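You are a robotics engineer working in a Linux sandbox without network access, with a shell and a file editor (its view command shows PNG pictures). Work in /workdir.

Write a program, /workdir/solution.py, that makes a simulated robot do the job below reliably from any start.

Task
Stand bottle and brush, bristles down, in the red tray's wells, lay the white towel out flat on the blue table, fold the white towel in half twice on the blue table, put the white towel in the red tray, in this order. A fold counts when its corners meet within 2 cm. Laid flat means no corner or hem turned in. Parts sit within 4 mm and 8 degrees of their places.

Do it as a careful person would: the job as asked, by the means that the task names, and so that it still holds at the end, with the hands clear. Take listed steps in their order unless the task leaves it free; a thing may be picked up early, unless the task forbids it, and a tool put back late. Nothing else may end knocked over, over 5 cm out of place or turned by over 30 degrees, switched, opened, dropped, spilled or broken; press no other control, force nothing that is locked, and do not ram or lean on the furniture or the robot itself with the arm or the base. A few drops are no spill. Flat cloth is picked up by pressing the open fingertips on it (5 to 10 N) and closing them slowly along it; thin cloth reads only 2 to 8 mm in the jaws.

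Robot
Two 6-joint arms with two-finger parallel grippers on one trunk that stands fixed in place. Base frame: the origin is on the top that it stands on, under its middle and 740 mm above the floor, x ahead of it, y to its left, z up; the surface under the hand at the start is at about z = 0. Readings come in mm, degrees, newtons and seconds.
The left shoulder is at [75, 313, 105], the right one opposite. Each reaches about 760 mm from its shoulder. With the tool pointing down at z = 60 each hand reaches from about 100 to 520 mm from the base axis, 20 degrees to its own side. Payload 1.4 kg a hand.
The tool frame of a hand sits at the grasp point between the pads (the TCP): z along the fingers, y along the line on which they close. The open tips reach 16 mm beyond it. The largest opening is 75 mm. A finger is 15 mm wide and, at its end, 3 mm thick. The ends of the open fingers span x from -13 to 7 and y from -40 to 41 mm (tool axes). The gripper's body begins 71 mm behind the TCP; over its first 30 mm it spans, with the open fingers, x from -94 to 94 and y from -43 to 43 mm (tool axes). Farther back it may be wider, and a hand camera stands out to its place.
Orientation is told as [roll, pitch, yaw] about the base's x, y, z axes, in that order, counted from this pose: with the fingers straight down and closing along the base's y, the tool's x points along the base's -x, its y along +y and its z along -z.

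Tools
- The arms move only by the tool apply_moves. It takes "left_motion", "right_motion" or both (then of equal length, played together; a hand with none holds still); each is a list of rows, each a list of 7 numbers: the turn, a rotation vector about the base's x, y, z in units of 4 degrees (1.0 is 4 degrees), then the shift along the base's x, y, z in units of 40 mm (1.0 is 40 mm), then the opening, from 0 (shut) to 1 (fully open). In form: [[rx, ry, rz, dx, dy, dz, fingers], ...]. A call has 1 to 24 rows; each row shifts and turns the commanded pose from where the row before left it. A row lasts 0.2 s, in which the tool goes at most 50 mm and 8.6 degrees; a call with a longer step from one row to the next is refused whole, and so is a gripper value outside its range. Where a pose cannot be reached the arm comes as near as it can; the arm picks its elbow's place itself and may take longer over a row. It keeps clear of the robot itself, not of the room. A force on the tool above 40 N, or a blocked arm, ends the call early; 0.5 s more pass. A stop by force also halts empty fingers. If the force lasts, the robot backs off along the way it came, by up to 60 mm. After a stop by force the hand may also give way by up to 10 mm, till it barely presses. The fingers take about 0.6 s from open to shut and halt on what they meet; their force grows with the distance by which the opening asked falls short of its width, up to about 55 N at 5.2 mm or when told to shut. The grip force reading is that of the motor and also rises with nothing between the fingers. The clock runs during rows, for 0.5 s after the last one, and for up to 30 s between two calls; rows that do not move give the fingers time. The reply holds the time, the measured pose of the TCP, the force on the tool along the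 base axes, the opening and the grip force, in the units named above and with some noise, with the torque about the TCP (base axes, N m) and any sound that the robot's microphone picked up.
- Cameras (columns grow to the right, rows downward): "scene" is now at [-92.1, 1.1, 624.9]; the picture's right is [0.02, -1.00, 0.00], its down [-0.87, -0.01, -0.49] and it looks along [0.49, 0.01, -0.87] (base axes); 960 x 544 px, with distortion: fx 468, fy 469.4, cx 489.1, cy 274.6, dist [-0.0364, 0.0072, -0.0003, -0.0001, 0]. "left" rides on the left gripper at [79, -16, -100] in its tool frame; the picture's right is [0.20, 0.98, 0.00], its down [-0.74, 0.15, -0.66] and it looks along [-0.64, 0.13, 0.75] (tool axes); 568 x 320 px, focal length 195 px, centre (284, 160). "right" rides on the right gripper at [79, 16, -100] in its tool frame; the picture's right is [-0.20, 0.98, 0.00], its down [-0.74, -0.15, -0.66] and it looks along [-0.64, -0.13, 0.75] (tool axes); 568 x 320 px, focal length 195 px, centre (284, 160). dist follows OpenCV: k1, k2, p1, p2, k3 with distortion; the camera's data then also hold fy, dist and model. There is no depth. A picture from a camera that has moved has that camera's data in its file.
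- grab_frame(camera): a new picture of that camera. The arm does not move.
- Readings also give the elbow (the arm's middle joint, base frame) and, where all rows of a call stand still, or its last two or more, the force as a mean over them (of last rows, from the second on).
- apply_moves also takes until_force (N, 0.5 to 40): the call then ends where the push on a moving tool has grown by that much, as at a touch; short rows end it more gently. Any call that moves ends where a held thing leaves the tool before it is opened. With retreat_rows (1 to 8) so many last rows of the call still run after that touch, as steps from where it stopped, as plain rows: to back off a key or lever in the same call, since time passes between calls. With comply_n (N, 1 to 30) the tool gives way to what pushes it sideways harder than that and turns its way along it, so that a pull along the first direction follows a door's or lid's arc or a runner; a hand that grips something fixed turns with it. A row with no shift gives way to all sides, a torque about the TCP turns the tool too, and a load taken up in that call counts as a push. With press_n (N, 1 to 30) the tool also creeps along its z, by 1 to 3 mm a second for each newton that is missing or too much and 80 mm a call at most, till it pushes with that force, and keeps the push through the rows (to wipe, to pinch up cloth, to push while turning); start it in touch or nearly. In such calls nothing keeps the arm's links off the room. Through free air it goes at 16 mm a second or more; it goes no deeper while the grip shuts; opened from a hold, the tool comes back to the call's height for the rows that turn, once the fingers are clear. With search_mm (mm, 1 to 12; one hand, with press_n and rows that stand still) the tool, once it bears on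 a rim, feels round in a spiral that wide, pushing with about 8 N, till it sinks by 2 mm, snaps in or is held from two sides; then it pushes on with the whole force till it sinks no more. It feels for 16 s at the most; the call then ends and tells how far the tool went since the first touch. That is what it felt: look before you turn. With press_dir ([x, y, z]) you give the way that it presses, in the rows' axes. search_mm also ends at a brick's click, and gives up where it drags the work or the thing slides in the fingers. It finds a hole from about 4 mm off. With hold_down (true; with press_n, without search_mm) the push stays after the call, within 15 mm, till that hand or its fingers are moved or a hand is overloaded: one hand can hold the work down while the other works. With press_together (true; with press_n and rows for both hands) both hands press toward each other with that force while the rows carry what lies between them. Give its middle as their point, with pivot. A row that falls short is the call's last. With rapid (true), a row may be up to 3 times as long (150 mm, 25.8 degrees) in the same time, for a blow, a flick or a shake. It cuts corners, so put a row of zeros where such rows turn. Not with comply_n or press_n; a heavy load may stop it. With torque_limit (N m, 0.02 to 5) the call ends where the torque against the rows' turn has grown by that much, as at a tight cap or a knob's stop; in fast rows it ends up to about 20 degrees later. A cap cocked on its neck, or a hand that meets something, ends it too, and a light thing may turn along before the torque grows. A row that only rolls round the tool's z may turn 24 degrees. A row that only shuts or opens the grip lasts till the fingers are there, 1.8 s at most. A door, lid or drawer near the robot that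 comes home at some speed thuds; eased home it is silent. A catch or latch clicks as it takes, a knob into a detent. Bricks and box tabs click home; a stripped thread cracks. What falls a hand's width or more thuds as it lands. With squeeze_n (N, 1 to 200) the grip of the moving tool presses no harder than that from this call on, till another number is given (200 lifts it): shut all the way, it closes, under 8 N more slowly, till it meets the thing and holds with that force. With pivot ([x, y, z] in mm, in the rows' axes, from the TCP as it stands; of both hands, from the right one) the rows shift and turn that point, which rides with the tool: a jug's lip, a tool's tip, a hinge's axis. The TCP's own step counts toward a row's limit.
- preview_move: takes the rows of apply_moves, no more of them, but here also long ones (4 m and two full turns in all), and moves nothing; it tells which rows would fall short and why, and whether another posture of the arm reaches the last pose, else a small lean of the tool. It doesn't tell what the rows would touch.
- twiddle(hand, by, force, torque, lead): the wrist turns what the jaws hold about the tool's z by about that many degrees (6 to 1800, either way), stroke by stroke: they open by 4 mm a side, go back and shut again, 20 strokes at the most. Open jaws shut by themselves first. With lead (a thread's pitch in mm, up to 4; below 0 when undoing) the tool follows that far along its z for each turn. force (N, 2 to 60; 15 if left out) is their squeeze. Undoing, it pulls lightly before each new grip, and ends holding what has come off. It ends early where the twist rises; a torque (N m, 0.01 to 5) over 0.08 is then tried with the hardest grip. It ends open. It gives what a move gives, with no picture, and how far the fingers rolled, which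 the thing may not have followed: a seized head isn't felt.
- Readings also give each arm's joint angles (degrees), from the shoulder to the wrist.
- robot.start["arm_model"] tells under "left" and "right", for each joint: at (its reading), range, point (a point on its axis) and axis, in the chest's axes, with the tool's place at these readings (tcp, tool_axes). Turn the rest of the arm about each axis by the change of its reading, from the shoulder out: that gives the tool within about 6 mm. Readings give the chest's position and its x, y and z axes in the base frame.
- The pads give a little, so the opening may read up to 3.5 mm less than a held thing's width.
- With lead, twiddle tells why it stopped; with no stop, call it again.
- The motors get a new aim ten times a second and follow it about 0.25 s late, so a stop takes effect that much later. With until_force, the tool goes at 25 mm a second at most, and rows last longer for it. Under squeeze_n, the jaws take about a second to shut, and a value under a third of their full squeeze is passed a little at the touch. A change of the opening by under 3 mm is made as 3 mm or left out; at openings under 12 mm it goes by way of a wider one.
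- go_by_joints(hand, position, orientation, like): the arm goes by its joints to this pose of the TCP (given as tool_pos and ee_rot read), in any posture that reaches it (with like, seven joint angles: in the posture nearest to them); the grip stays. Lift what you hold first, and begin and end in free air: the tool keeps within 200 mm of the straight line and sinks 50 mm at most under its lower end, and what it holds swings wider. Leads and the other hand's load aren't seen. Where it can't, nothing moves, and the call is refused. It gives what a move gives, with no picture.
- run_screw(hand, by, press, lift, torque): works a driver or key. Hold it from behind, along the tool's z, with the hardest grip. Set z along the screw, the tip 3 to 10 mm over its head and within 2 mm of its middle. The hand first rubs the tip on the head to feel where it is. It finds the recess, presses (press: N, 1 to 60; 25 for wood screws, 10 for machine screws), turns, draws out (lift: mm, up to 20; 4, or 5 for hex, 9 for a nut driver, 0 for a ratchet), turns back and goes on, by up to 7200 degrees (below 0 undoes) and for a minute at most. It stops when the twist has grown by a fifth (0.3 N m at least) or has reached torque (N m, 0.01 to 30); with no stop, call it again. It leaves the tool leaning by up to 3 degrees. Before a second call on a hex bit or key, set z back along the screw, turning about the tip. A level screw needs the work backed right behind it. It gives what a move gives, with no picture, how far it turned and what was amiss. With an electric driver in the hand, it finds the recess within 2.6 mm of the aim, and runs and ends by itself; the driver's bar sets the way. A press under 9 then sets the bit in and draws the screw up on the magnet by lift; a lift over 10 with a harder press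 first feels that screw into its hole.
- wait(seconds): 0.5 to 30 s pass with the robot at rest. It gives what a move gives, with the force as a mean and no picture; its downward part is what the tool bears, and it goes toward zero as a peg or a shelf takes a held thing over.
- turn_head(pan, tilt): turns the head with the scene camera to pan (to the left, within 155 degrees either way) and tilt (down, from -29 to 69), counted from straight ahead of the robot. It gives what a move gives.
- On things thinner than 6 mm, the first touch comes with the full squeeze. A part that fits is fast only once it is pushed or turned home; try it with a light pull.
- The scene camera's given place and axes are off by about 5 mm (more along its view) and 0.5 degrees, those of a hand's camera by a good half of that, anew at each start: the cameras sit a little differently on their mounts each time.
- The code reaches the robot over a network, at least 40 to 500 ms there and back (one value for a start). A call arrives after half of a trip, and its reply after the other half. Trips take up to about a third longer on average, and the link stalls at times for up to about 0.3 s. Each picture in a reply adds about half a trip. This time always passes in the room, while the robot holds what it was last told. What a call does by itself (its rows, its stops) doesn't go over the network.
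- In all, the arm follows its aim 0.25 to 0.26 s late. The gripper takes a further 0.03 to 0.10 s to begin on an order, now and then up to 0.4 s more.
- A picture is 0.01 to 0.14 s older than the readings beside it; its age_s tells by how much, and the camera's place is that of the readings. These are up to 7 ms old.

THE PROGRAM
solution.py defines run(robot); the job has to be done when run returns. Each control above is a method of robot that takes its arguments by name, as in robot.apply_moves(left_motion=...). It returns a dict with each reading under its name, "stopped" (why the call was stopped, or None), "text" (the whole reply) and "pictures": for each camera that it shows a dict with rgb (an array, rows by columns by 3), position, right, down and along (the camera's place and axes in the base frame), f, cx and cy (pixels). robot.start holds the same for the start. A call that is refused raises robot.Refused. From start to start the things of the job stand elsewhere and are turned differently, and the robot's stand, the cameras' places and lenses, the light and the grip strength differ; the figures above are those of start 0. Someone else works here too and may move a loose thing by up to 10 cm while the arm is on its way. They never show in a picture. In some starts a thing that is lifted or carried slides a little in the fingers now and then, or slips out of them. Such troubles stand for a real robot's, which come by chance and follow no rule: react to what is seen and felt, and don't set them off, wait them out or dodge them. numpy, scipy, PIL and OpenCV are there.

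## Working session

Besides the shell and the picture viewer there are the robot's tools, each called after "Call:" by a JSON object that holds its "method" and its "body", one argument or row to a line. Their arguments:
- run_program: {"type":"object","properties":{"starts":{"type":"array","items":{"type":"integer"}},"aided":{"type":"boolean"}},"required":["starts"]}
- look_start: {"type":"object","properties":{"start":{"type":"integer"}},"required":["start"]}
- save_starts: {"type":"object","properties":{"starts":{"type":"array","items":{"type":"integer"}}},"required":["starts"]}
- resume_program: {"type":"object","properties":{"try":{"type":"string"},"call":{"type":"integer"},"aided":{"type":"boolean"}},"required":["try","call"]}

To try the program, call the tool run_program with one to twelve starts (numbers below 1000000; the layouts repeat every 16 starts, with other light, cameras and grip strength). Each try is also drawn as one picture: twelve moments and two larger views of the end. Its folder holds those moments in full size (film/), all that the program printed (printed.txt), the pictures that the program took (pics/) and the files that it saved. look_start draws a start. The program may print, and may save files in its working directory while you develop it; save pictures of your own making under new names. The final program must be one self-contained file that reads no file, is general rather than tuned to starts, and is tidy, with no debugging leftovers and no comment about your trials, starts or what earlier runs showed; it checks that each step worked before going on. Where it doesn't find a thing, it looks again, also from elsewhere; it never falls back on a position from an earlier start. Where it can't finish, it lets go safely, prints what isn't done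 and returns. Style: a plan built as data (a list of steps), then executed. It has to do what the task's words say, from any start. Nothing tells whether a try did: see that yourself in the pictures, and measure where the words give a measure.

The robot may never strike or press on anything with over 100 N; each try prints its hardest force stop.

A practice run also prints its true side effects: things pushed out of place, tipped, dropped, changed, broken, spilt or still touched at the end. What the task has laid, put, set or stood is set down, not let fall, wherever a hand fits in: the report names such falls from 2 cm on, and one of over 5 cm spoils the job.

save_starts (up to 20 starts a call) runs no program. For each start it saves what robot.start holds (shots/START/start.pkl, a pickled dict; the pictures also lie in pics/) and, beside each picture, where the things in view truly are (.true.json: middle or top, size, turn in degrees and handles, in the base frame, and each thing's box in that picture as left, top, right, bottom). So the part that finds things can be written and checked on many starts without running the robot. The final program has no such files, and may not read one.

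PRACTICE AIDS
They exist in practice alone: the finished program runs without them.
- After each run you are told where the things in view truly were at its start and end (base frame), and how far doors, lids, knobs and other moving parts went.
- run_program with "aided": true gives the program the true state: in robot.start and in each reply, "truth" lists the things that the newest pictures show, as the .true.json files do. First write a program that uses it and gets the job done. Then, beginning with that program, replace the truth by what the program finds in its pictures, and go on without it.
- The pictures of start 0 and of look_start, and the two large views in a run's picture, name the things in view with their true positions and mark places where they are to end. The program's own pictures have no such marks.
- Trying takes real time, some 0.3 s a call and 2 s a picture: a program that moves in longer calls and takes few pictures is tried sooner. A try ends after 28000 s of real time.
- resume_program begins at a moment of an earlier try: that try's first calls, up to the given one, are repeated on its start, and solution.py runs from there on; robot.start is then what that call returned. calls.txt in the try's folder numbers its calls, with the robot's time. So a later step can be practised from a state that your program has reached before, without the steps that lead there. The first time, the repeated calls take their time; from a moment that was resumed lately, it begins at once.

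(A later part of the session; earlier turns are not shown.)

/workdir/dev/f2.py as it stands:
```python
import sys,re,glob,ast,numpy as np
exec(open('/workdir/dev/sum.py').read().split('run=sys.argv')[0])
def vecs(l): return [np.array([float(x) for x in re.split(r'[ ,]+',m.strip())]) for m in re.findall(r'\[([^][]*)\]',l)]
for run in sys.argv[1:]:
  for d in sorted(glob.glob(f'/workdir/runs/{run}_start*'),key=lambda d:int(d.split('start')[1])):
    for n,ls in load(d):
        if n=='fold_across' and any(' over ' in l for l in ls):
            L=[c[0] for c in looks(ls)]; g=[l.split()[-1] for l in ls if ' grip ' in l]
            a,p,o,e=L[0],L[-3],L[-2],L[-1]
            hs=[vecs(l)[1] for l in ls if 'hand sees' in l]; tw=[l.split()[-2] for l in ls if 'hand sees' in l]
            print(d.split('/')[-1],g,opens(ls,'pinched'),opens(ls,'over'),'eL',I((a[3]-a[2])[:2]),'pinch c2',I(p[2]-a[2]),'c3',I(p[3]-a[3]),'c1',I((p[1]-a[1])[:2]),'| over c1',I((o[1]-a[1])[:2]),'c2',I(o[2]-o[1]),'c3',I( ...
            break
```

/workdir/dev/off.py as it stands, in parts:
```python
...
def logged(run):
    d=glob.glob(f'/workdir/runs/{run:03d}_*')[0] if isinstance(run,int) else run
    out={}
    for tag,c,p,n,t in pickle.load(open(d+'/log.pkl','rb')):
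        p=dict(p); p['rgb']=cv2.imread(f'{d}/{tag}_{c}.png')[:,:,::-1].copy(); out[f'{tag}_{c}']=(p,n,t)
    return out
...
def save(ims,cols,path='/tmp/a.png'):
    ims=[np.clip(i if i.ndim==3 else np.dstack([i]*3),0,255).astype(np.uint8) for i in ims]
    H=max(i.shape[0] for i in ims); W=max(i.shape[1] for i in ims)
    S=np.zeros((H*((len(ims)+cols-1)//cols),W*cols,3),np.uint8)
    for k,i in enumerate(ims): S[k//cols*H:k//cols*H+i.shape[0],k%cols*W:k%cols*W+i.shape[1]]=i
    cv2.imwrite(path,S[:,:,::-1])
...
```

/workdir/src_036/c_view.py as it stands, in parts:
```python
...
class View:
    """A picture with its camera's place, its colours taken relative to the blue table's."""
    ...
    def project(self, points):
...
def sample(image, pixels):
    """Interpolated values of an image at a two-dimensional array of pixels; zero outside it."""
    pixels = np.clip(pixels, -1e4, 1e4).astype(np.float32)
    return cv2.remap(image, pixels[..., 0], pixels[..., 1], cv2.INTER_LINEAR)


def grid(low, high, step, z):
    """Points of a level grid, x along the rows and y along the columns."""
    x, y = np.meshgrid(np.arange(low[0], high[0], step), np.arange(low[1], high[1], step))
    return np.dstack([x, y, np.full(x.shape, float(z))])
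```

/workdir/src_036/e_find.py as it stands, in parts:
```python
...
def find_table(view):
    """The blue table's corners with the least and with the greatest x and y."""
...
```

Call:
{"method": "run_program", "body": {
  "starts": [48,49,50,51,52,53,55,56,57,59,62,63],
  "aided": true
}}

```text
start 48: the program ran to its end; ended at 591 s after 279 calls; force stops 0; side effects: none; picture: runs/036_start48/film.png
truly, at the start (base frame, mm): green spotter bottle middle [471.0, 396.0, 62.0], turned 180.0 degrees; tamping brush middle [511.0, 201.0, 53.0], turned -144.0 degrees; white towel middle [343.0, -215.0, 9.0], its own corners [[350.0, -307.0, 9.0], [555.0, -96.0, 18.0], [234.0, -71.0, 3.0], [179.0, -355.0, 3.0]], 67% lying open; blue table top [265.0, 10.0, 0.0], turned -90.0 degrees; red tray top [265.0, 168.0, 4.0], turned 90.0 degrees; red tray middle [265.0, 200.0, 18.0], turned 90.0 degrees; red carpet disc middle [291.0, -570.0, 24.0], turned 90.0 degrees; blue carpet disc middle [237.0, -570.0, 24.0], turned 90.0 degrees; clear press plate middle [255.0, 830.0, 20.0], turned 90.0 degrees; disc stand middle [210.0, -570.0, 9.0], turned 90.0 degrees; clear press plate middle [165.0, 830.0, 20.0], turned 90.0 degrees; green carpet disc middle [183.0, -570.0, 24.0], turned 90.0 degrees; plate board middle [165.0, 830.0, 9.0], turned 90.0 degrees; collecting vial middle [300.0, -665.0, 28.0], turned 90.0 degrees; yellow carpet disc middle [129.0, -570.0, 24.0], turned 90.0 degrees; collecting vial middle [248.0, -665.0, 28.0], turned 90.0 degrees
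truly, at the end (base frame, mm): green spotter bottle middle [221.0, 330.0, 66.0], turned -148.0 degrees; tamping brush middle [311.0, 331.0, 57.0], turned -90.0 degrees; white towel middle [346.0, -229.0, 3.0], its own corners [[472.0, -461.0, 5.0], [232.0, -401.0, 3.0], [220.0, -9.0, 3.0], [516.0, -42.0, 3.0]], 100% lying open; blue table top [265.0, 10.0, 0.0], turned -90.0 degrees; red tray top [265.0, 168.0, 4.0], turned 90.0 degrees; white extractor lid middle [65.0, -745.0, 21.0], turned 90.0 degrees; leaflet middle [-109.0, -870.0, 133.0], turned 90.0 degrees; collecting vial middle [196.0, -665.0, 28.0], turned 90.0 degrees; residue extractor middle [222.0, -860.0, 46.0], turned 90.0 degrees; collecting vial middle [248.0, -665.0, 28.0], turned 90.0 degrees; green carpet disc middle [183.0, -570.0, 24.0], turned 90.0 degrees; disc stand middle [210.0, -570.0, 9.0], turned 90.0 degrees; blue carpet disc middle [237.0, -570.0, 24.0], turned 90.0 degrees; collecting vial middle [300.0, -665.0, 28.0], turned 90.0 degrees; red carpet disc middle [291.0, -570.0, 24.0], turned 90.0 degrees
check failed: lay the towel out flat
check failed: lay the towel out flat
check failed: lay the towel out flat
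check failed: lay the towel out flat
check failed: lay the towel out flat
check failed: lay the towel out flat
check failed: lay the towel out flat
check failed: lay the towel out flat
Not done: lay the towel out flat; fold the towel in half; draw the folded towel in line with the tray; fold the towel in half again; put the towel in the tray

start 49: the program ran to its end; ended at 423 s after 268 calls; force stops 0; side effects: none; picture: runs/036_start49/film.png
truly, at the start (base frame, mm): green spotter bottle middle [452.0, 267.0, 62.0], turned 42.0 degrees; tamping brush middle [479.0, 104.0, 53.0], turned 165.0 degrees; white towel middle [327.0, -183.0, 9.0], its own corners [[318.0, -276.0, 9.0], [557.0, -104.0, 18.0], [245.0, -23.0, 3.0], [141.0, -293.0, 3.0]], 67% lying open; blue table top [265.0, 10.0, 0.0], turned -90.0 degrees; red tray top [265.0, 168.0, 4.0], turned 90.0 degrees; red tray middle [265.0, 200.0, 18.0], turned 90.0 degrees; red carpet disc middle [291.0, -570.0, 24.0], turned 90.0 degrees; blue carpet disc middle [237.0, -570.0, 24.0], turned 90.0 degrees; disc stand middle [210.0, -570.0, 9.0], turned 90.0 degrees; green carpet disc middle [183.0, -570.0, 24.0], turned 90.0 degrees; clear press plate middle [255.0, 830.0, 20.0], turned 90.0 degrees; plate board middle [165.0, 830.0, 9.0], turned 90.0 degrees; collecting vial middle [300.0, -665.0, 28.0], turned 90.0 degrees; yellow carpet disc middle [129.0, -570.0, 24.0], turned 90.0 degrees; collecting vial middle [248.0, -665.0, 28.0], turned 90.0 degrees; collecting vial middle [196.0, -665.0, 28.0], turned 90.0 degrees
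truly, at the end (base frame, mm): green spotter bottle middle [220.0, 331.0, 66.0], turned -1.0 degrees; tamping brush middle [311.0, 332.0, 57.0], turned -90.0 degrees; white towel middle [288.0, -294.0, 7.0], its own corners [[287.0, -400.0, 14.0], [451.0, -463.0, 4.0], [338.0, -58.0, 3.0], [325.0, -140.0, 11.0]], 67% lying open; blue table top [265.0, 10.0, 0.0], turned -90.0 degrees; red tray top [265.0, 168.0, 4.0], turned 90.0 degrees; white extractor lid middle [65.0, -745.0, 21.0], turned 90.0 degrees; leaflet middle [-109.0, -870.0, 133.0], turned 90.0 degrees; collecting vial middle [196.0, -665.0, 28.0], turned 90.0 degrees; residue extractor middle [222.0, -860.0, 46.0], turned 90.0 degrees; collecting vial middle [248.0, -665.0, 28.0], turned 90.0 degrees; green carpet disc middle [183.0, -570.0, 24.0], turned 90.0 degrees; disc stand middle [210.0, -570.0, 9.0], turned 90.0 degrees; blue carpet disc middle [237.0, -570.0, 24.0], turned 90.0 degrees; collecting vial middle [300.0, -665.0, 28.0], turned 90.0 degrees; red carpet disc middle [291.0, -570.0, 24.0], turned 90.0 degrees
lay the towel out flat: the towel is not where it was
check failed: lay the towel out flat
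lay the towel out flat: the towel is not where it was
check failed: lay the towel out flat
lay the towel out flat: the towel is not where it was
check failed: lay the towel out flat
lay the towel out flat: the towel is not where it was
check failed: lay the towel out flat
check failed: lay the towel out flat
check failed: lay the towel out flat
lay the towel out flat: a hand was stopped while it carried the towel
check failed: lay the towel out flat
lay the towel out flat: a hand was stopped while it carried the towel
check failed: lay the towel out flat
Not done: lay the towel out flat; fold the towel in half; draw the folded towel in line with the tray; fold the towel in half again; put the towel in the tray

start 50: the program ran to its end; ended at 362 s after 240 calls; force stops 0; side effects: none; picture: runs/036_start50/film.png
truly, at the start (base frame, mm): green spotter bottle middle [456.0, 115.0, 62.0], turned 118.0 degrees; tamping brush middle [476.0, 297.0, 53.0], turned 25.0 degrees; white towel middle [354.0, -200.0, 9.0], its own corners [[397.0, -282.0, 9.0], [503.0, -8.0, 18.0], [198.0, -110.0, 3.0], [258.0, -394.0, 3.0]], 67% lying open; blue table top [265.0, 10.0, 0.0], turned -90.0 degrees; red tray top [265.0, 168.0, 4.0], turned 90.0 degrees; red tray middle [265.0, 200.0, 18.0], turned 90.0 degrees; red carpet disc middle [291.0, -570.0, 24.0], turned 90.0 degrees; blue carpet disc middle [237.0, -570.0, 24.0], turned 90.0 degrees; disc stand middle [210.0, -570.0, 9.0], turned 90.0 degrees; green carpet disc middle [183.0, -570.0, 24.0], turned 90.0 degrees; collecting vial middle [300.0, -665.0, 28.0], turned 90.0 degrees; yellow carpet disc middle [129.0, -570.0, 24.0], turned 90.0 degrees; collecting vial middle [248.0,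 -665.0, 28.0], turned 90.0 degrees; collecting vial middle [196.0, -665.0, 28.0], turned 90.0 degrees
truly, at the end (base frame, mm): green spotter bottle middle [220.0, 332.0, 66.0], turned 94.0 degrees; tamping brush middle [311.0, 331.0, 57.0], turned 90.0 degrees; white towel middle [271.0, 182.0, 17.0], its own corners [[339.0, 82.0, 13.0], [345.0, 79.0, 7.0], [344.0, 81.0, 20.0], [332.0, 77.0, 15.0]], 27% lying open; blue table top [265.0, 10.0, 0.0], turned -90.0 degrees; red tray top [265.0, 168.0, 4.0], turned 90.0 degrees; white extractor lid middle [65.0, -745.0, 21.0], turned 90.0 degrees; collecting vial middle [144.0, -665.0, 28.0], turned 90.0 degrees; leaflet middle [-109.0, -870.0, 133.0], turned 90.0 degrees; collecting vial middle [196.0, -665.0, 28.0], turned 90.0 degrees; yellow carpet disc middle [129.0, -570.0, 24.0], turned 90.0 degrees; residue extractor middle [222.0, -860.0, 46.0], turned 90.0 degrees; collecting vial middle [248.0, -665.0, 28.0], turned 90.0 degrees; green carpet disc middle [183.0, -570.0, 24.0], turned 90.0 degrees; disc stand middle [210.0, -570.0, 9.0], turned 90.0 degrees; blue carpet disc middle [237.0, -570.0, 24.0], turned 90.0 degrees; collecting vial middle [300.0, -665.0, 28.0], turned 90.0 degrees

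start 51: the program ran to its end; ended at 388 s after 253 calls; force stops 0; side effects: none; picture: runs/036_start51/film.png
truly, at the start (base frame, mm): green spotter bottle middle [426.0, 75.0, 62.0], turned -162.0 degrees; tamping brush middle [414.0, 279.0, 53.0], turned -138.0 degrees; white towel middle [285.0, -236.0, 9.0], its own corners [[341.0, -310.0, 9.0], [401.0, -22.0, 18.0], [116.0, -173.0, 3.0], [222.0, -443.0, 3.0]], 67% lying open; blue table top [265.0, 10.0, 0.0], turned -90.0 degrees; red tray top [265.0, 168.0, 4.0], turned 90.0 degrees; red tray middle [265.0, 200.0, 18.0], turned 90.0 degrees; red carpet disc middle [291.0, -570.0, 24.0], turned 90.0 degrees; blue carpet disc middle [237.0, -570.0, 24.0], turned 90.0 degrees; disc stand middle [210.0, -570.0, 9.0], turned 90.0 degrees; green carpet disc middle [183.0, -570.0, 24.0], turned 90.0 degrees; collecting vial middle [300.0, -665.0, 28.0], turned 90.0 degrees; yellow carpet disc middle [129.0, -570.0, 24.0], turned 90.0 degrees; collecting vial middle [248.0, -665.0, 28.0], turned 90.0 degrees; collecting vial middle [196.0, -665.0, 28.0], turned 90.0 degrees
truly, at the end (base frame, mm): green spotter bottle middle [219.0, 330.0, 66.0], turned -176.0 degrees; tamping brush middle [311.0, 331.0, 57.0], turned -90.0 degrees; white towel middle [253.0, 183.0, 16.0], its own corners [[326.0, 82.0, 12.0], [328.0, 87.0, 7.0], [331.0, 88.0, 25.0], [321.0, 81.0, 17.0]], 27% lying open; blue table top [265.0, 10.0, 0.0], turned -90.0 degrees; red tray top [265.0, 168.0, 4.0], turned 90.0 degrees; white extractor lid middle [65.0, -745.0, 21.0], turned 90.0 degrees; leaflet middle [-109.0, -870.0, 133.0], turned 90.0 degrees; collecting vial middle [196.0, -665.0, 28.0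], turned 90.0 degrees; clear press plate middle [75.0, 830.0, 20.0], turned 90.0 degrees; residue extractor middle [222.0, -860.0, 46.0], turned 90.0 degrees; collecting vial middle [248.0, -665.0, 28.0], turned 90.0 degrees; green carpet disc middle [183.0, -570.0, 24.0], turned 90.0 degrees; plate board middle [165.0, 830.0, 9.0], turned 90.0 degrees; disc stand middle [210.0, -570.0, 9.0], turned 90.0 degrees; blue carpet disc middle [237.0, -570.0, 24.0], turned 90.0 degrees; collecting vial middle [300.0, -665.0, 28.0], turned 90.0 degrees

start 52: the program ran to its end; ended at 410 s after 249 calls; force stops 0; side effects: none; picture: runs/036_start52/film.png
truly, at the start (base frame, mm): green spotter bottle middle [413.0, 335.0, 62.0], turned -110.0 degrees; tamping brush middle [459.0, 2.0, 53.0], turned 8.0 degrees; white towel middle [270.0, -149.0, 9.0], its own corners [[302.0, -236.0, 9.0], [442.0, 22.0, 19.0], [127.0, -39.0, 3.0], [149.0, -328.0, 3.0]], 67% lying open; blue table top [265.0, 10.0, 0.0], turned -90.0 degrees; red tray top [265.0, 168.0, 4.0], turned 90.0 degrees; red tray middle [265.0, 200.0, 18.0], turned 90.0 degrees; red carpet disc middle [291.0, -570.0, 24.0], turned 90.0 degrees; blue carpet disc middle [237.0, -570.0, 24.0], turned 90.0 degrees; disc stand middle [210.0, -570.0, 9.0], turned 90.0 degrees; green carpet disc middle [183.0, -570.0, 24.0], turned 90.0 degrees; clear press plate middle [255.0, 830.0, 20.0], turned 90.0 degrees; clear press plate middle [165.0, 830.0, 20.0], turned 90.0 degrees; plate board middle [165.0, 830.0, 9.0], turned 90.0 degrees; collecting vial middle [300.0, -665.0, 28.0], turned 90.0 degrees; yellow carpet disc middle [129.0, -570.0, 24.0], turned 90.0 degrees; collecting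 vial middle [248.0, -665.0, 28.0], turned 90.0 degrees
truly, at the end (base frame, mm): green spotter bottle middle [220.0, 331.0, 66.0], turned -71.0 degrees; tamping brush middle [311.0, 331.0, 57.0], turned 91.0 degrees; white towel middle [258.0, 183.0, 17.0], its own corners [[329.0, 85.0, 13.0], [331.0, 84.0, 7.0], [333.0, 83.0, 25.0], [323.0, 79.0, 15.0]], 28% lying open; blue table top [265.0, 10.0, 0.0], turned -90.0 degrees; red tray top [265.0, 168.0, 4.0], turned 90.0 degrees; white extractor lid middle [65.0, -745.0, 21.0], turned 90.0 degrees; leaflet middle [-109.0, -870.0, 133.0], turned 90.0 degrees; collecting vial middle [144.0, -665.0, 28.0], turned 90.0 degrees; collecting vial middle [196.0, -665.0, 28.0], turned 90.0 degrees; clear press plate middle [75.0, 830.0, 20.0], turned 90.0 degrees; residue extractor middle [222.0, -860.0, 46.0], turned 90.0 degrees; yellow carpet disc middle [129.0, -570.0, 24.0], turned 90.0 degrees; collecting vial middle [248.0, -665.0, 28.0], turned 90.0 degrees; plate board middle [165.0, 830.0, 9.0], turned 90.0 degrees; green carpet disc middle [183.0, -570.0, 24.0], turned 90.0 degrees; disc stand middle [210.0, -570.0, 9.0], turned 90.0 degrees

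start 53: the program ran to its end; ended at 366 s after 247 calls; force stops 0; side effects: none; picture: runs/036_start53/film.png
truly, at the start (base frame, mm): green spotter bottle middle [493.0, -15.0, 62.0], turned -85.0 degrees; tamping brush middle [527.0, 221.0, 53.0], turned -32.0 degrees; white towel middle [319.0, -284.0, 9.0], its own corners [[321.0, -377.0, 9.0], [538.0, -178.0, 18.0], [219.0, -135.0, 3.0], [147.0, -416.0, 3.0]], 67% lying open; blue table top [265.0, -40.0, 0.0], turned -90.0 degrees; red tray top [265.0, 118.0, 4.0], turned 90.0 degrees; red tray middle [265.0, 150.0, 18.0], turned 90.0 degrees; red carpet disc middle [291.0, -620.0, 24.0], turned 90.0 degrees; blue carpet disc middle [237.0, -620.0, 24.0], turned 90.0 degrees; disc stand middle [210.0, -620.0, 9.0], turned 90.0 degrees; green carpet disc middle [183.0, -620.0, 24.0], turned 90.0 degrees; yellow carpet disc middle [129.0, -620.0, 24.0], turned 90.0 degrees; collecting vial middle [300.0, -715.0, 28.0], turned 90.0 degrees
truly, at the end (base frame, mm): green spotter bottle middle [220.0, 281.0, 66.0], turned -111.0 degrees; tamping brush middle [310.0, 281.0, 57.0], turned -91.0 degrees; white towel middle [256.0, 120.0, 17.0], its own corners [[328.0, 26.0, 14.0], [339.0, 27.0, 7.0], [336.0, 25.0, 22.0], [312.0, 13.0, 18.0]], 28% lying open; blue table top [265.0, -40.0, 0.0], turned -90.0 degrees; red tray top [265.0, 117.0, 4.0], turned 90.0 degrees; white extractor lid middle [65.0, -795.0, 21.0], turned 90.0 degrees; collecting vial middle [144.0, -715.0, 28.0], turned 90.0 degrees; leaflet middle [-109.0, -920.0, 133.0], turned 90.0 degrees; yellow carpet disc middle [129.0, -620.0, 24.0], turned 90.0 degrees; collecting vial middle [196.0, -715.0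, 28.0], turned 90.0 degrees; plate board middle [165.0, 780.0, 9.0], turned 90.0 degrees; green carpet disc middle [183.0, -620.0, 24.0], turned 90.0 degrees; collecting vial middle [248.0, -715.0, 28.0], turned 90.0 degrees; residue extractor middle [222.0, -910.0, 46.0], turned 90.0 degrees; disc stand middle [210.0, -620.0, 9.0], turned 90.0 degrees; clear press plate middle [255.0, 780.0, 20.0], turned 90.0 degrees
fold the towel in half: the towel is not in the fingers

start 55: the program ran to its end; ended at 402 s after 252 calls; force stops 0; side effects: none; picture: runs/036_start55/film.png
truly, at the start (base frame, mm): green spotter bottle middle [450.0, 3.0, 62.0], turned 151.0 degrees; tamping brush middle [516.0, 230.0, 53.0], turned -33.0 degrees; white towel middle [265.0, -324.0, 9.0], its own corners [[280.0, -415.0, 9.0], [468.0, -189.0, 18.0], [146.0, -188.0, 3.0], [112.0, -476.0, 3.0]], 67% lying open; blue table top [265.0, -90.0, 0.0], turned -90.0 degrees; red tray top [265.0, 68.0, 4.0], turned 90.0 degrees; red tray middle [265.0, 100.0, 18.0], turned 90.0 degrees; red carpet disc middle [291.0, -670.0, 24.0], turned 90.0 degrees; blue carpet disc middle [237.0, -670.0, 24.0], turned 90.0 degrees; disc stand middle [210.0, -670.0, 9.0], turned 90.0 degrees; green carpet disc middle [183.0, -670.0, 24.0], turned 90.0 degrees
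truly, at the end (base frame, mm): green spotter bottle middle [220.0, 230.0, 66.0], turned 113.0 degrees; tamping brush middle [311.0, 231.0, 57.0], turned -90.0 degrees; white towel middle [259.0, 53.0, 16.0], its own corners [[331.0, -42.0, 12.0], [334.0, -42.0, 7.0], [340.0, -38.0, 28.0], [335.0, -48.0, 17.0]], 29% lying open; blue table top [265.0, -90.0, 0.0], turned -90.0 degrees; red tray top [265.0, 67.0, 4.0], turned 90.0 degrees; clear press plate middle [75.0, 730.0, 20.0], turned 90.0 degrees; white extractor lid middle [65.0, -845.0, 21.0], turned 90.0 degrees; collecting vial middle [144.0, -765.0, 28.0], turned 90.0 degrees; plate board middle [165.0, 730.0, 9.0], turned 90.0 degrees; yellow carpet disc middle [129.0, -670.0, 24.0], turned 90.0 degrees; collecting vial middle [196.0, -765.0, 28.0], turned 90.0 degrees; leaflet middle [-109.0, -970.0, 133.0], turned 90.0 degrees; green carpet disc middle [183.0, -670.0, 24.0], turned 90.0 degrees; clear press plate middle [255.0, 730.0, 20.0], turned 90.0 degrees; collecting vial middle [248.0, -765.0, 28.0], turned 90.0 degrees; disc stand middle [210.0, -670.0, 9.0], turned 90.0 degrees

start 56: the program ran to its end; ended at 408 s after 233 calls; force stops 0; side effects: none; picture: runs/036_start56/film.png
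truly, at the start (base frame, mm): green spotter bottle middle [464.0, 70.0, 62.0], turned -161.0 degrees; tamping brush middle [482.0, 248.0, 53.0], turned 1.0 degrees; white towel middle [281.0, -312.0, 9.0], its own corners [[329.0, -391.0, 9.0], [418.0, -111.0, 18.0], [119.0, -232.0, 3.0], [197.0, -511.0, 3.0]], 66% lying open; blue table top [265.0, -90.0, 0.0], turned -90.0 degrees; red tray top [265.0, 68.0, 4.0], turned 90.0 degrees; red tray middle [265.0, 100.0, 18.0], turned 90.0 degrees; red carpet disc middle [291.0, -670.0, 24.0], turned 90.0 degrees; blue carpet disc middle [237.0, -670.0, 24.0], turned 90.0 degrees; disc stand middle [210.0, -670.0, 9.0], turned 90.0 degrees; green carpet disc middle [183.0, -670.0, 24.0], turned 90.0 degrees
truly, at the end (base frame, mm): green spotter bottle middle [221.0, 230.0, 66.0], turned -121.0 degrees; tamping brush middle [311.0, 231.0, 57.0], turned 90.0 degrees; white towel middle [247.0, 65.0, 16.0], its own corners [[318.0, -42.0, 14.0], [319.0, -40.0, 7.0], [315.0, -27.0, 27.0], [307.0, -42.0, 19.0]], 27% lying open; blue table top [265.0, -90.0, 0.0], turned -90.0 degrees; red tray top [265.0, 68.0, 4.0], turned 90.0 degrees; clear press plate middle [75.0, 730.0, 20.0], turned 90.0 degrees; collecting vial middle [144.0, -765.0, 28.0], turned 90.0 degrees; white extractor lid middle [65.0, -845.0, 21.0], turned 90.0 degrees; yellow carpet disc middle [129.0, -670.0, 24.0], turned 90.0 degrees; collecting vial middle [196.0, -765.0, 28.0], turned 90.0 degrees; plate board middle [165.0, 730.0, 9.0], turned 90.0 degrees; green carpet disc middle [183.0, -670.0, 24.0], turned 90.0 degrees; disc stand middle [210.0, -670.0, 9.0], turned 90.0 degrees; collecting vial middle [248.0, -765.0, 28.0], turned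 90.0 degrees; leaflet middle [-109.0, -970.0, 133.0], turned 90.0 degrees; blue carpet disc middle [237.0, -670.0, 24.0], turned 90.0 degrees

start 57: the program ran to its end; ended at 496 s after 277 calls; force stops 1, the hardest at 52 N; side effects: kit brush is still touched; picture: runs/036_start57/film.png
truly, at the start (base frame, mm): green spotter bottle middle [423.0, 122.0, 62.0], turned -107.0 degrees; tamping brush middle [537.0, 190.0, 53.0], turned 138.0 degrees; white towel middle [300.0, -242.0, 9.0], its own corners [[330.0, -330.0, 9.0], [477.0, -75.0, 18.0], [160.0, -129.0, 3.0], [175.0, -418.0, 3.0]], 66% lying open; blue table top [265.0, 10.0, 0.0], turned -90.0 degrees; red tray top [265.0, 168.0, 4.0], turned 90.0 degrees; red tray middle [265.0, 200.0, 18.0], turned 90.0 degrees; red carpet disc middle [291.0, -570.0, 24.0], turned 90.0 degrees; blue carpet disc middle [237.0, -570.0, 24.0], turned 90.0 degrees; disc stand middle [210.0, -570.0, 9.0], turned 90.0 degrees; green carpet disc middle [183.0, -570.0, 24.0], turned 90.0 degrees; collecting vial middle [300.0, -665.0, 28.0], turned 90.0 degrees; yellow carpet disc middle [129.0, -570.0, 24.0], turned 90.0 degrees; collecting vial middle [248.0, -665.0, 28.0], turned 90.0 degrees; collecting vial middle [196.0, -665.0, 28.0], turned 90.0 degrees
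truly, at the end (base frame, mm): green spotter bottle middle [221.0, 331.0, 66.0], turned -122.0 degrees; tamping brush middle [310.0, 331.0, 57.0], turned 90.0 degrees; white towel middle [275.0, 144.0, 18.0], its own corners [[328.0, 41.0, 25.0], [333.0, 41.0, 20.0], [327.0, 44.0, 47.0], [321.0, 30.0, 45.0]], 27% lying open; blue table top [265.0, 10.0, 0.0], turned -90.0 degrees; red tray top [265.0, 167.0, 4.0], turned 90.0 degrees; red tray middle [265.0, 200.0, 18.0], turned 90.0 degrees; white extractor lid middle [65.0, -745.0, 21.0], turned 90.0 degrees; leaflet middle [-109.0, -870.0, 133.0], turned 90.0 degrees; collecting vial middle [144.0, -665.0, 28.0], turned 90.0 degrees; collecting vial middle [196.0, -665.0, 28.0], turned 90.0 degrees; yellow carpet disc middle [129.0, -570.0, 24.0], turned 90.0 degrees; residue extractor middle [222.0, -860.0, 46.0], turned 90.0 degrees; collecting vial middle [248.0, -665.0, 28.0], turned 90.0 degrees; green carpet disc middle [183.0, -570.0, 24.0], turned 90.0 degrees; disc stand middle [210.0, -570.0, 9.0], turned 90.0 degrees; blue carpet disc middle [237.0, -570.0, 24.0], turned 90.0 degrees
check failed: put the towel in the tray
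put the towel in the tray: an arm was stopped on its way
put the towel in the tray: an arm was stopped on its way
put the towel in the tray: an arm was stopped on its way
put the towel in the tray: an arm was stopped on its way
Not done: put the towel in the tray

start 59: the program ran to its end; ended at 584 s after 383 calls; force stops 0; side effects: none; picture: runs/036_start59/film.png
truly, at the start (base frame, mm): green spotter bottle middle [423.0, 241.0, 62.0], turned -60.0 degrees; tamping brush middle [512.0, 304.0, 53.0], turned 76.0 degrees; white towel middle [294.0, -281.0, 9.0], its own corners [[349.0, -356.0, 9.0], [411.0, -68.0, 18.0], [125.0, -217.0, 3.0], [230.0, -487.0, 3.0]], 67% lying open; blue table top [265.0, -40.0, 0.0], turned -90.0 degrees; red tray top [265.0, 118.0, 4.0], turned 90.0 degrees; red tray middle [265.0, 150.0, 18.0], turned 90.0 degrees; red carpet disc middle [291.0, -620.0, 24.0], turned 90.0 degrees; blue carpet disc middle [237.0, -620.0, 24.0], turned 90.0 degrees; disc stand middle [210.0, -620.0, 9.0], turned 90.0 degrees; green carpet disc middle [183.0, -620.0, 24.0], turned 90.0 degrees; yellow carpet disc middle [129.0, -620.0, 24.0], turned 90.0 degrees; collecting vial middle [300.0, -715.0, 28.0], turned 90.0 degrees
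truly, at the end (base frame, mm): green spotter bottle middle [219.0, 281.0, 66.0], turned -23.0 degrees; tamping brush middle [311.0, 281.0, 57.0], turned 89.0 degrees; white towel middle [261.0, 122.0, 17.0], its own corners [[338.0, 35.0, 13.0], [330.0, 29.0, 7.0], [334.0, 26.0, 25.0], [331.0, 9.0, 9.0]], 28% lying open; blue table top [265.0, -40.0, 0.0], turned -90.0 degrees; red tray top [265.0, 118.0, 4.0], turned 90.0 degrees; white extractor lid middle [65.0, -795.0, 21.0], turned 90.0 degrees; collecting vial middle [144.0, -715.0, 28.0], turned 90.0 degrees; clear press plate middle [75.0, 780.0, 20.0], turned 90.0 degrees; leaflet middle [-109.0, -920.0, 133.0], turned 90.0 degrees; yellow carpet disc middle [129.0, -620.0, 24.0], turned 90.0 degrees; collecting vial middle [196.0, -715.0, 28.0], turned 90.0 degrees; plate board middle [165.0, 780.0, 9.0], turned 90.0 degrees; green carpet disc middle [183.0, -620.0, 24.0], turned 90.0 degrees; collecting vial middle [248.0, -715.0, 28.0], turned 90.0 degrees; residue extractor middle [222.0, -910.0, 46.0], turned 90.0 degrees; clear press plate middle [255.0, 780.0, 20.0], turned 90.0 degrees
check failed: lay the towel out flat
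check failed: lay the towel out flat
check failed: lay the towel out flat
check failed: lay the towel out flat
check failed: lay the towel out flat

start 62: the program ran to its end; ended at 499 s after 286 calls; force stops 0; side effects: none; picture: runs/036_start62/film.png
truly, at the start (base frame, mm): green spotter bottle middle [414.0, 442.0, 62.0], turned -119.0 degrees; tamping brush middle [508.0, 315.0, 53.0], turned 20.0 degrees; white towel middle [238.0, -129.0, 9.0], its own corners [[279.0, -212.0, 9.0], [391.0, 60.0, 18.0], [83.0, -36.0, 3.0], [138.0, -321.0, 3.0]], 67% lying open; blue table top [265.0, 60.0, 0.0], turned -90.0 degrees; red tray top [265.0, 218.0, 4.0], turned 90.0 degrees; red carpet disc middle [291.0, -520.0, 24.0], turned 90.0 degrees; red tray middle [265.0, 250.0, 18.0], turned 90.0 degrees; blue carpet disc middle [237.0, -520.0, 24.0], turned 90.0 degrees; disc stand middle [210.0, -520.0, 9.0], turned 90.0 degrees; green carpet disc middle [183.0, -520.0, 24.0], turned 90.0 degrees; collecting vial middle [300.0, -615.0, 28.0], turned 90.0 degrees; yellow carpet disc middle [129.0, -520.0, 24.0], turned 90.0 degrees; collecting vial middle [248.0, -615.0, 28.0], turned 90.0 degrees; clear press plate middle [165.0, 880.0, 20.0], turned 90.0 degrees; clear press plate middle [255.0, 880.0, 20.0], turned 90.0 degrees; plate board middle [165.0, 880.0, 9.0], turned 90.0 degrees
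truly, at the end (base frame, mm): green spotter bottle middle [220.0, 381.0, 66.0], turned -80.0 degrees; tamping brush middle [311.0, 382.0, 57.0], turned 90.0 degrees; white towel middle [248.0, 225.0, 17.0], its own corners [[321.0, 126.0, 12.0], [322.0, 132.0, 7.0], [327.0, 135.0, 25.0], [327.0, 126.0, 17.0]], 27% lying open; blue table top [265.0, 60.0, 0.0], turned -90.0 degrees; red tray top [265.0, 218.0, 4.0], turned 90.0 degrees; leaflet middle [-109.0, -820.0, 133.0], turned 90.0 degrees; white extractor lid middle [65.0, -695.0, 21.0], turned 90.0 degrees; residue extractor middle [222.0, -810.0, 46.0], turned 90.0 degrees; collecting vial middle [196.0, -615.0, 28.0], turned 90.0 degrees; collecting vial middle [248.0, -615.0, 28.0], turned 90.0 degrees; green carpet disc middle [183.0, -520.0, 24.0], turned 90.0 degrees; collecting vial middle [300.0, -615.0, 28.0], turned 90.0 degrees; disc stand middle [210.0, -520.0, 9.0], turned 90.0 degrees; blue carpet disc middle [237.0, -520.0, 24.0], turned 90.0 degrees; red carpet disc middle [291.0, -520.0, 24.0], turned 90.0 degrees

start 63: the program ran to its end; ended at 423 s after 283 calls; force stops 0; side effects: none; picture: runs/036_start63/film.png
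truly, at the start (base frame, mm): green spotter bottle middle [537.0, 229.0, 62.0], turned -44.0 degrees; tamping brush middle [499.0, 307.0, 53.0], turned 177.0 degrees; white towel middle [246.0, -147.0, 9.0], its own corners [[295.0, -226.0, 9.0], [380.0, 56.0, 18.0], [83.0, -69.0, 3.0], [165.0, -348.0, 3.0]], 67% lying open; blue table top [265.0, 110.0, 0.0], turned -90.0 degrees; red tray top [265.0, 268.0, 4.0], turned 90.0 degrees; red tray middle [265.0, 300.0, 18.0], turned 90.0 degrees; red carpet disc middle [291.0, -470.0, 24.0], turned 90.0 degrees; disc stand middle [210.0, -470.0, 9.0], turned 90.0 degrees; green carpet disc middle [183.0, -470.0, 24.0], turned 90.0 degrees; collecting vial middle [300.0, -565.0, 28.0], turned 90.0 degrees; collecting vial middle [248.0, -565.0, 28.0], turned 90.0 degrees; yellow carpet disc middle [129.0, -470.0, 24.0], turned 90.0 degrees; collecting vial middle [196.0, -565.0, 28.0], turned 90.0 degrees; collecting vial middle [144.0, -565.0, 28.0], turned 90.0 degrees
truly, at the end (base frame, mm): green spotter bottle middle [221.0, 432.0, 66.0], turned -60.0 degrees; tamping brush middle [311.0, 431.0, 57.0], turned -90.0 degrees; white towel middle [268.0, 266.0, 16.0], its own corners [[339.0, 167.0, 15.0], [344.0, 172.0, 7.0], [338.0, 160.0, 21.0], [327.0, 158.0, 15.0]], 28% lying open; blue table top [265.0, 110.0, 0.0], turned -90.0 degrees; red tray top [265.0, 268.0, 4.0], turned 90.0 degrees; leaflet middle [-109.0, -770.0, 133.0], turned 90.0 degrees; white extractor lid middle [65.0, -645.0, 21.0], turned 90.0 degrees; residue extractor middle [222.0, -760.0, 46.0], turned 90.0 degrees; collecting vial middle [144.0, -565.0, 28.0], turned 90.0 degrees; collecting vial middle [196.0, -565.0, 28.0],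 turned 90.0 degrees; collecting vial middle [248.0, -565.0, 28.0], turned 90.0 degrees; yellow carpet disc middle [129.0, -470.0, 24.0], turned 90.0 degrees; green carpet disc middle [183.0, -470.0, 24.0], turned 90.0 degrees; collecting vial middle [300.0, -565.0, 28.0], turned 90.0 degrees; disc stand middle [210.0, -470.0, 9.0], turned 90.0 degrees; blue carpet disc middle [237.0, -470.0, 24.0], turned 90.0 degrees
stand the bottle in its well: the bottle was stopped on its way
check failed: stand the bottle in its well
check failed: lay the towel out flat
```

```bash
cd /workdir && sed -n '/flatten_towel/,$p' runs/036_start48/notes.txt | grep -E "STEP|flat|ways|look.*scene|CUT|trouble" | cut -c1-190 | awk '!s[substr($0,24)]++' | head -50
```

```text
 101.4 STEP flatten_towel
 101.4 look 014 scene  [[350, -307, 9], [555, -96, 18], [234, -71, 3], [179, -355, 3]] top 42.0 open 0.67
 139.3 look 017 scene  [[417, -290, 9], [560, -243, 58], [228, -49, 3], [215, -346, 3]] top 65.0 open 0.71
 173.1 look 019 scene  [[180, -432, 40], [181, -421, 332], [180, -25, 316], [188, -14, 53]] top 334.0 open 0.13
 195.6 look 020 scene  [[276, -440, 3], [513, -414, 4], [482, -11, 10], [246, -20, 3]] top 16.0 open 0.89
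 195.6 flat [423.8 405.5] [266.5 260.8] False 0.877
 222.0 ways [-35.   11.5   0. ] [-67.8   5.5   0. ]
 236.9 look 023 scene  [[203, -428, 3], [447, -433, 4], [459, -15, 9], [217, -7, 3]] top 15.0 open 0.91
 236.9 flat [417.5 419.5] [267.8 266.4] False 0.896
 290.3 look 028 scene  [[189, -449, 315], [234, -428, 83], [231, -14, 93], [184, -36, 296]] top 333.0 open 0.18
 317.2 look 029 scene  [[477, -435, 11], [323, -411, 3], [266, -13, 3], [480, -16, 12]] top 28.0 open 0.85
 317.2 flat [423.1 428.7] [263.  214.9] False 0.869
 340.6 ways [-55.4   1.    0. ] [-100.1   -5.9    0. ]
 355.9 look 032 scene  [[381, -450, 12], [230, -413, 3], [223, -9, 3], [438, -36, 12]] top 30.0 open 0.85
 355.9 flat [421.8 421.8] [262.6 216.2] False 0.865
 410.5 look 037 scene  [[186, -478, 76], [188, -440, 309], [189, -25, 310], [208, -60, 31]] top 333.0 open 0.11
 433.4 look 038 scene  [[302, -470, 3], [551, -427, 6], [499, -17, 6], [272, -51, 3]] top 18.0 open 0.91
 433.4 flat [405.7 414. ] [264.9 267. ] False 0.888
 459.0 ways [-35.   41.6   0. ] [-81.1  17.    0. ]
 472.8 look 041 scene  [[210, -431, 3], [470, -429, 6], [479, -13, 6], [247, -13, 3]] top 18.0 open 0.92
 472.8 flat [423.2 419.8] [263.1 270.3] False 0.899
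 528.7 look 046 scene  [[194, -444, 306], [248, -423, 67], [225, -10, 81], [186, -40, 287]] top 331.0 open 0.15
 551.5 look 047 scene  [[545, -422, 5], [297, -389, 3], [254, -1, 3], [545, -9, 3]] top 18.0 open 1.0
 551.5 flat [417.3 414.5] [292.8 265.9] False 0.992
 573.9 ways [-43.1 -10.1   0. ] [-72.1 -21.9   0. ]
 589.0 look 050 scene  [[472, -461, 5], [232, -401, 3], [220, -9, 3], [516, -42, 3]] top 19.0 open 1.0
 589.0 flat [418.7 416.1] [300.2 263.2] False 1.001
 589.0 STEP end
```

```bash
cd /workdir && sed -n '/flatten_towel/,$p' runs/036_start49/notes.txt | cut -c1-230 | head -24; cat dev/seq.py
```

```text
 107.3 STEP flatten_towel
 107.3 look 018 scene  [[318, -276, 9], [557, -104, 18], [245, -23, 3], [141, -293, 3]] top 42.0 open 0.67
 116.3 look 019 scene  [[318, -276, 9], [557, -104, 18], [245, -23, 3], [141, -293, 3]] top 42.0 open 0.67
 116.3 still there 0.0
 116.3 look 020 right  [[318, -276, 9], [557, -104, 18], [245, -23, 3], [141, -293, 3]] top 42.0 open 0.67
 116.3 hand sees right [ 582.9 -113.     0. ] [30.  -5.8  0. ] 6 0.71
 116.3 trouble L [49.5, 649.1, 194.0] [-0.7, -13.8, 92.8] F[0.6, -4.2, -1.4] o41.5 g0.1 R [534.1, -103.8, 53.6] [-9.2, -36.8, -19.6] F[1.2, 1.9, 1.9] o50.0 g0.1 
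 126.5 look 021 scene  [[318, -276, 9], [557, -104, 18], [245, -23, 3], [141, -293, 3]] top 42.0 open 0.67
 126.5 flat [290.7 307.5] [340.5 249.5] False 0.693
 126.5 STEP flatten_towel
 126.5 look 022 scene  [[318, -276, 9], [557, -104, 18], [245, -23, 3], [141, -293, 3]] top 42.0 open 0.67
 136.2 look 023 scene  [[318, -276, 9], [557, -104, 18], [245, -23, 3], [141, -293, 3]] top 42.0 open 0.67
 136.2 still there 0.0
 136.2 look 024 right  [[318, -276, 9], [557, -104, 18], [245, -23, 3], [141, -293, 3]] top 42.0 open 0.67
 136.2 hand sees right [ 583.  -113.3    0. ] [30.6 -5.8  0. ] 6 0.71
 136.2 trouble L [48.7, 650.6, 261.0] [-0.8, -26.0, 92.6] F[0.4, 0.5, -1.2] o49.6 g0.1 R [534.2, -104.1, 52.1] [-9.7, -36.3, -18.8] F[-5.6, -4.4, -1.2] o50.0 g0.2 
 146.3 look 025 scene  [[318, -276, 9], [557, -104, 18], [245, -23, 3], [141, -293, 3]] top 42.0 open 0.67
 146.3 flat [291.3 307.5] [340.2 249.4] False 0.693
 146.3 STEP flatten_towel
 146.3 look 026 scene  [[318, -276, 9], [557, -104, 18], [245, -23, 3], [141, -293, 3]] top 42.0 open 0.67
 155.1 look 027 scene  [[318, -276, 9], [557, -104, 18], [245, -23, 3], [141, -293, 3]] top 42.0 open 0.67
 155.1 still there 0.0
 155.1 look 028 right  [[318, -276, 9], [557, -104, 18], [245, -23, 3], [141, -293, 3]] top 42.0 open 0.67
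 155.1 hand sees right [ 582.8 -113.     0. ] [32.1 -3.8  0. ] 8 0.63
# seq.py run start step [which looks]: contact sheet of the looks in a step
exec(open('dev/off.py').read())
exec(open('/workdir/dev/f2.py').read().split('for run in')[0])
def sheet(run,s,step,pick,k=-1):
    d=f'/workdir/runs/{run}_start{s}'; LG=logged(d)
    ls=[l for n,l in load(d) if n==step][k]; tags=[l.split()[2]+'_'+l.split()[3] for l in ls if ' look ' in l]; ims=[]
    for cam,i in pick:
        tag=[t for t in tags if cam in t][i]; p,n,t=LG[tag]
        if cam=='scene':
            v=View(p); y0=find_table(v)[0,1]
            g=grid([130,y0-30],[590,y0+510],1.25,6).transpose(1,0,2)[::-1,::-1]
            im=np.dstack([sample(v.rgb[...,j],v.project(g)) for j in range(3)])
        else: im=cv2.resize(p['rgb'][30:276,140:428],(432,368))
        im=np.ascontiguousarray(im); cv2.putText(im,f'{s} {tag}',(5,20),0,.6,(255,255,0),2); ims.append(im)
    return ims
if __name__=='__main__' and len(sys.argv)>1:
    ims=[]
    for spec in sys.argv[3:]:
        s,step,picks=spec.split(':')[:3]; k=int(spec.split(':')[3]) if spec.count(':')>2 else -1
        ims+=sheet(sys.argv[1],s,step,[({'s':'scene','l':'left','r':'right'}[q[0]],int(q[1:])) for q in picks.split(',')],k)
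    save(ims,int(sys.argv[2]))
```

```bash
cd /workdir && python3 - <<'E'
exec(open('dev/off.py').read())
def top(p):
    v=View(p); y0=find_table(v)[0,1]
    g=grid([130,y0-30],[620,y0+510],1.5,6).transpose(1,0,2)[::-1,::-1]
    return np.ascontiguousarray(np.dstack([sample(v.rgb[...,j],v.project(g)) for j in range(3)]))
LG=logged('runs/036_start48'); ims=[]
for t in '017 020 023 029 032 038 041 047 050'.split():
    im=top(LG[t+'_scene'][0]); cv2.putText(im,t,(5,20),0,.6,(255,255,0),2); ims.append(im)
LG=logged('runs/036_start49')
ims.append(top(LG['018_scene'][0])); ims.append(cv2.resize(LG['020_right'][0]['rgb'][:,100:460],(360,326)))
save(ims,4)
E
```

```text
(no output)
```

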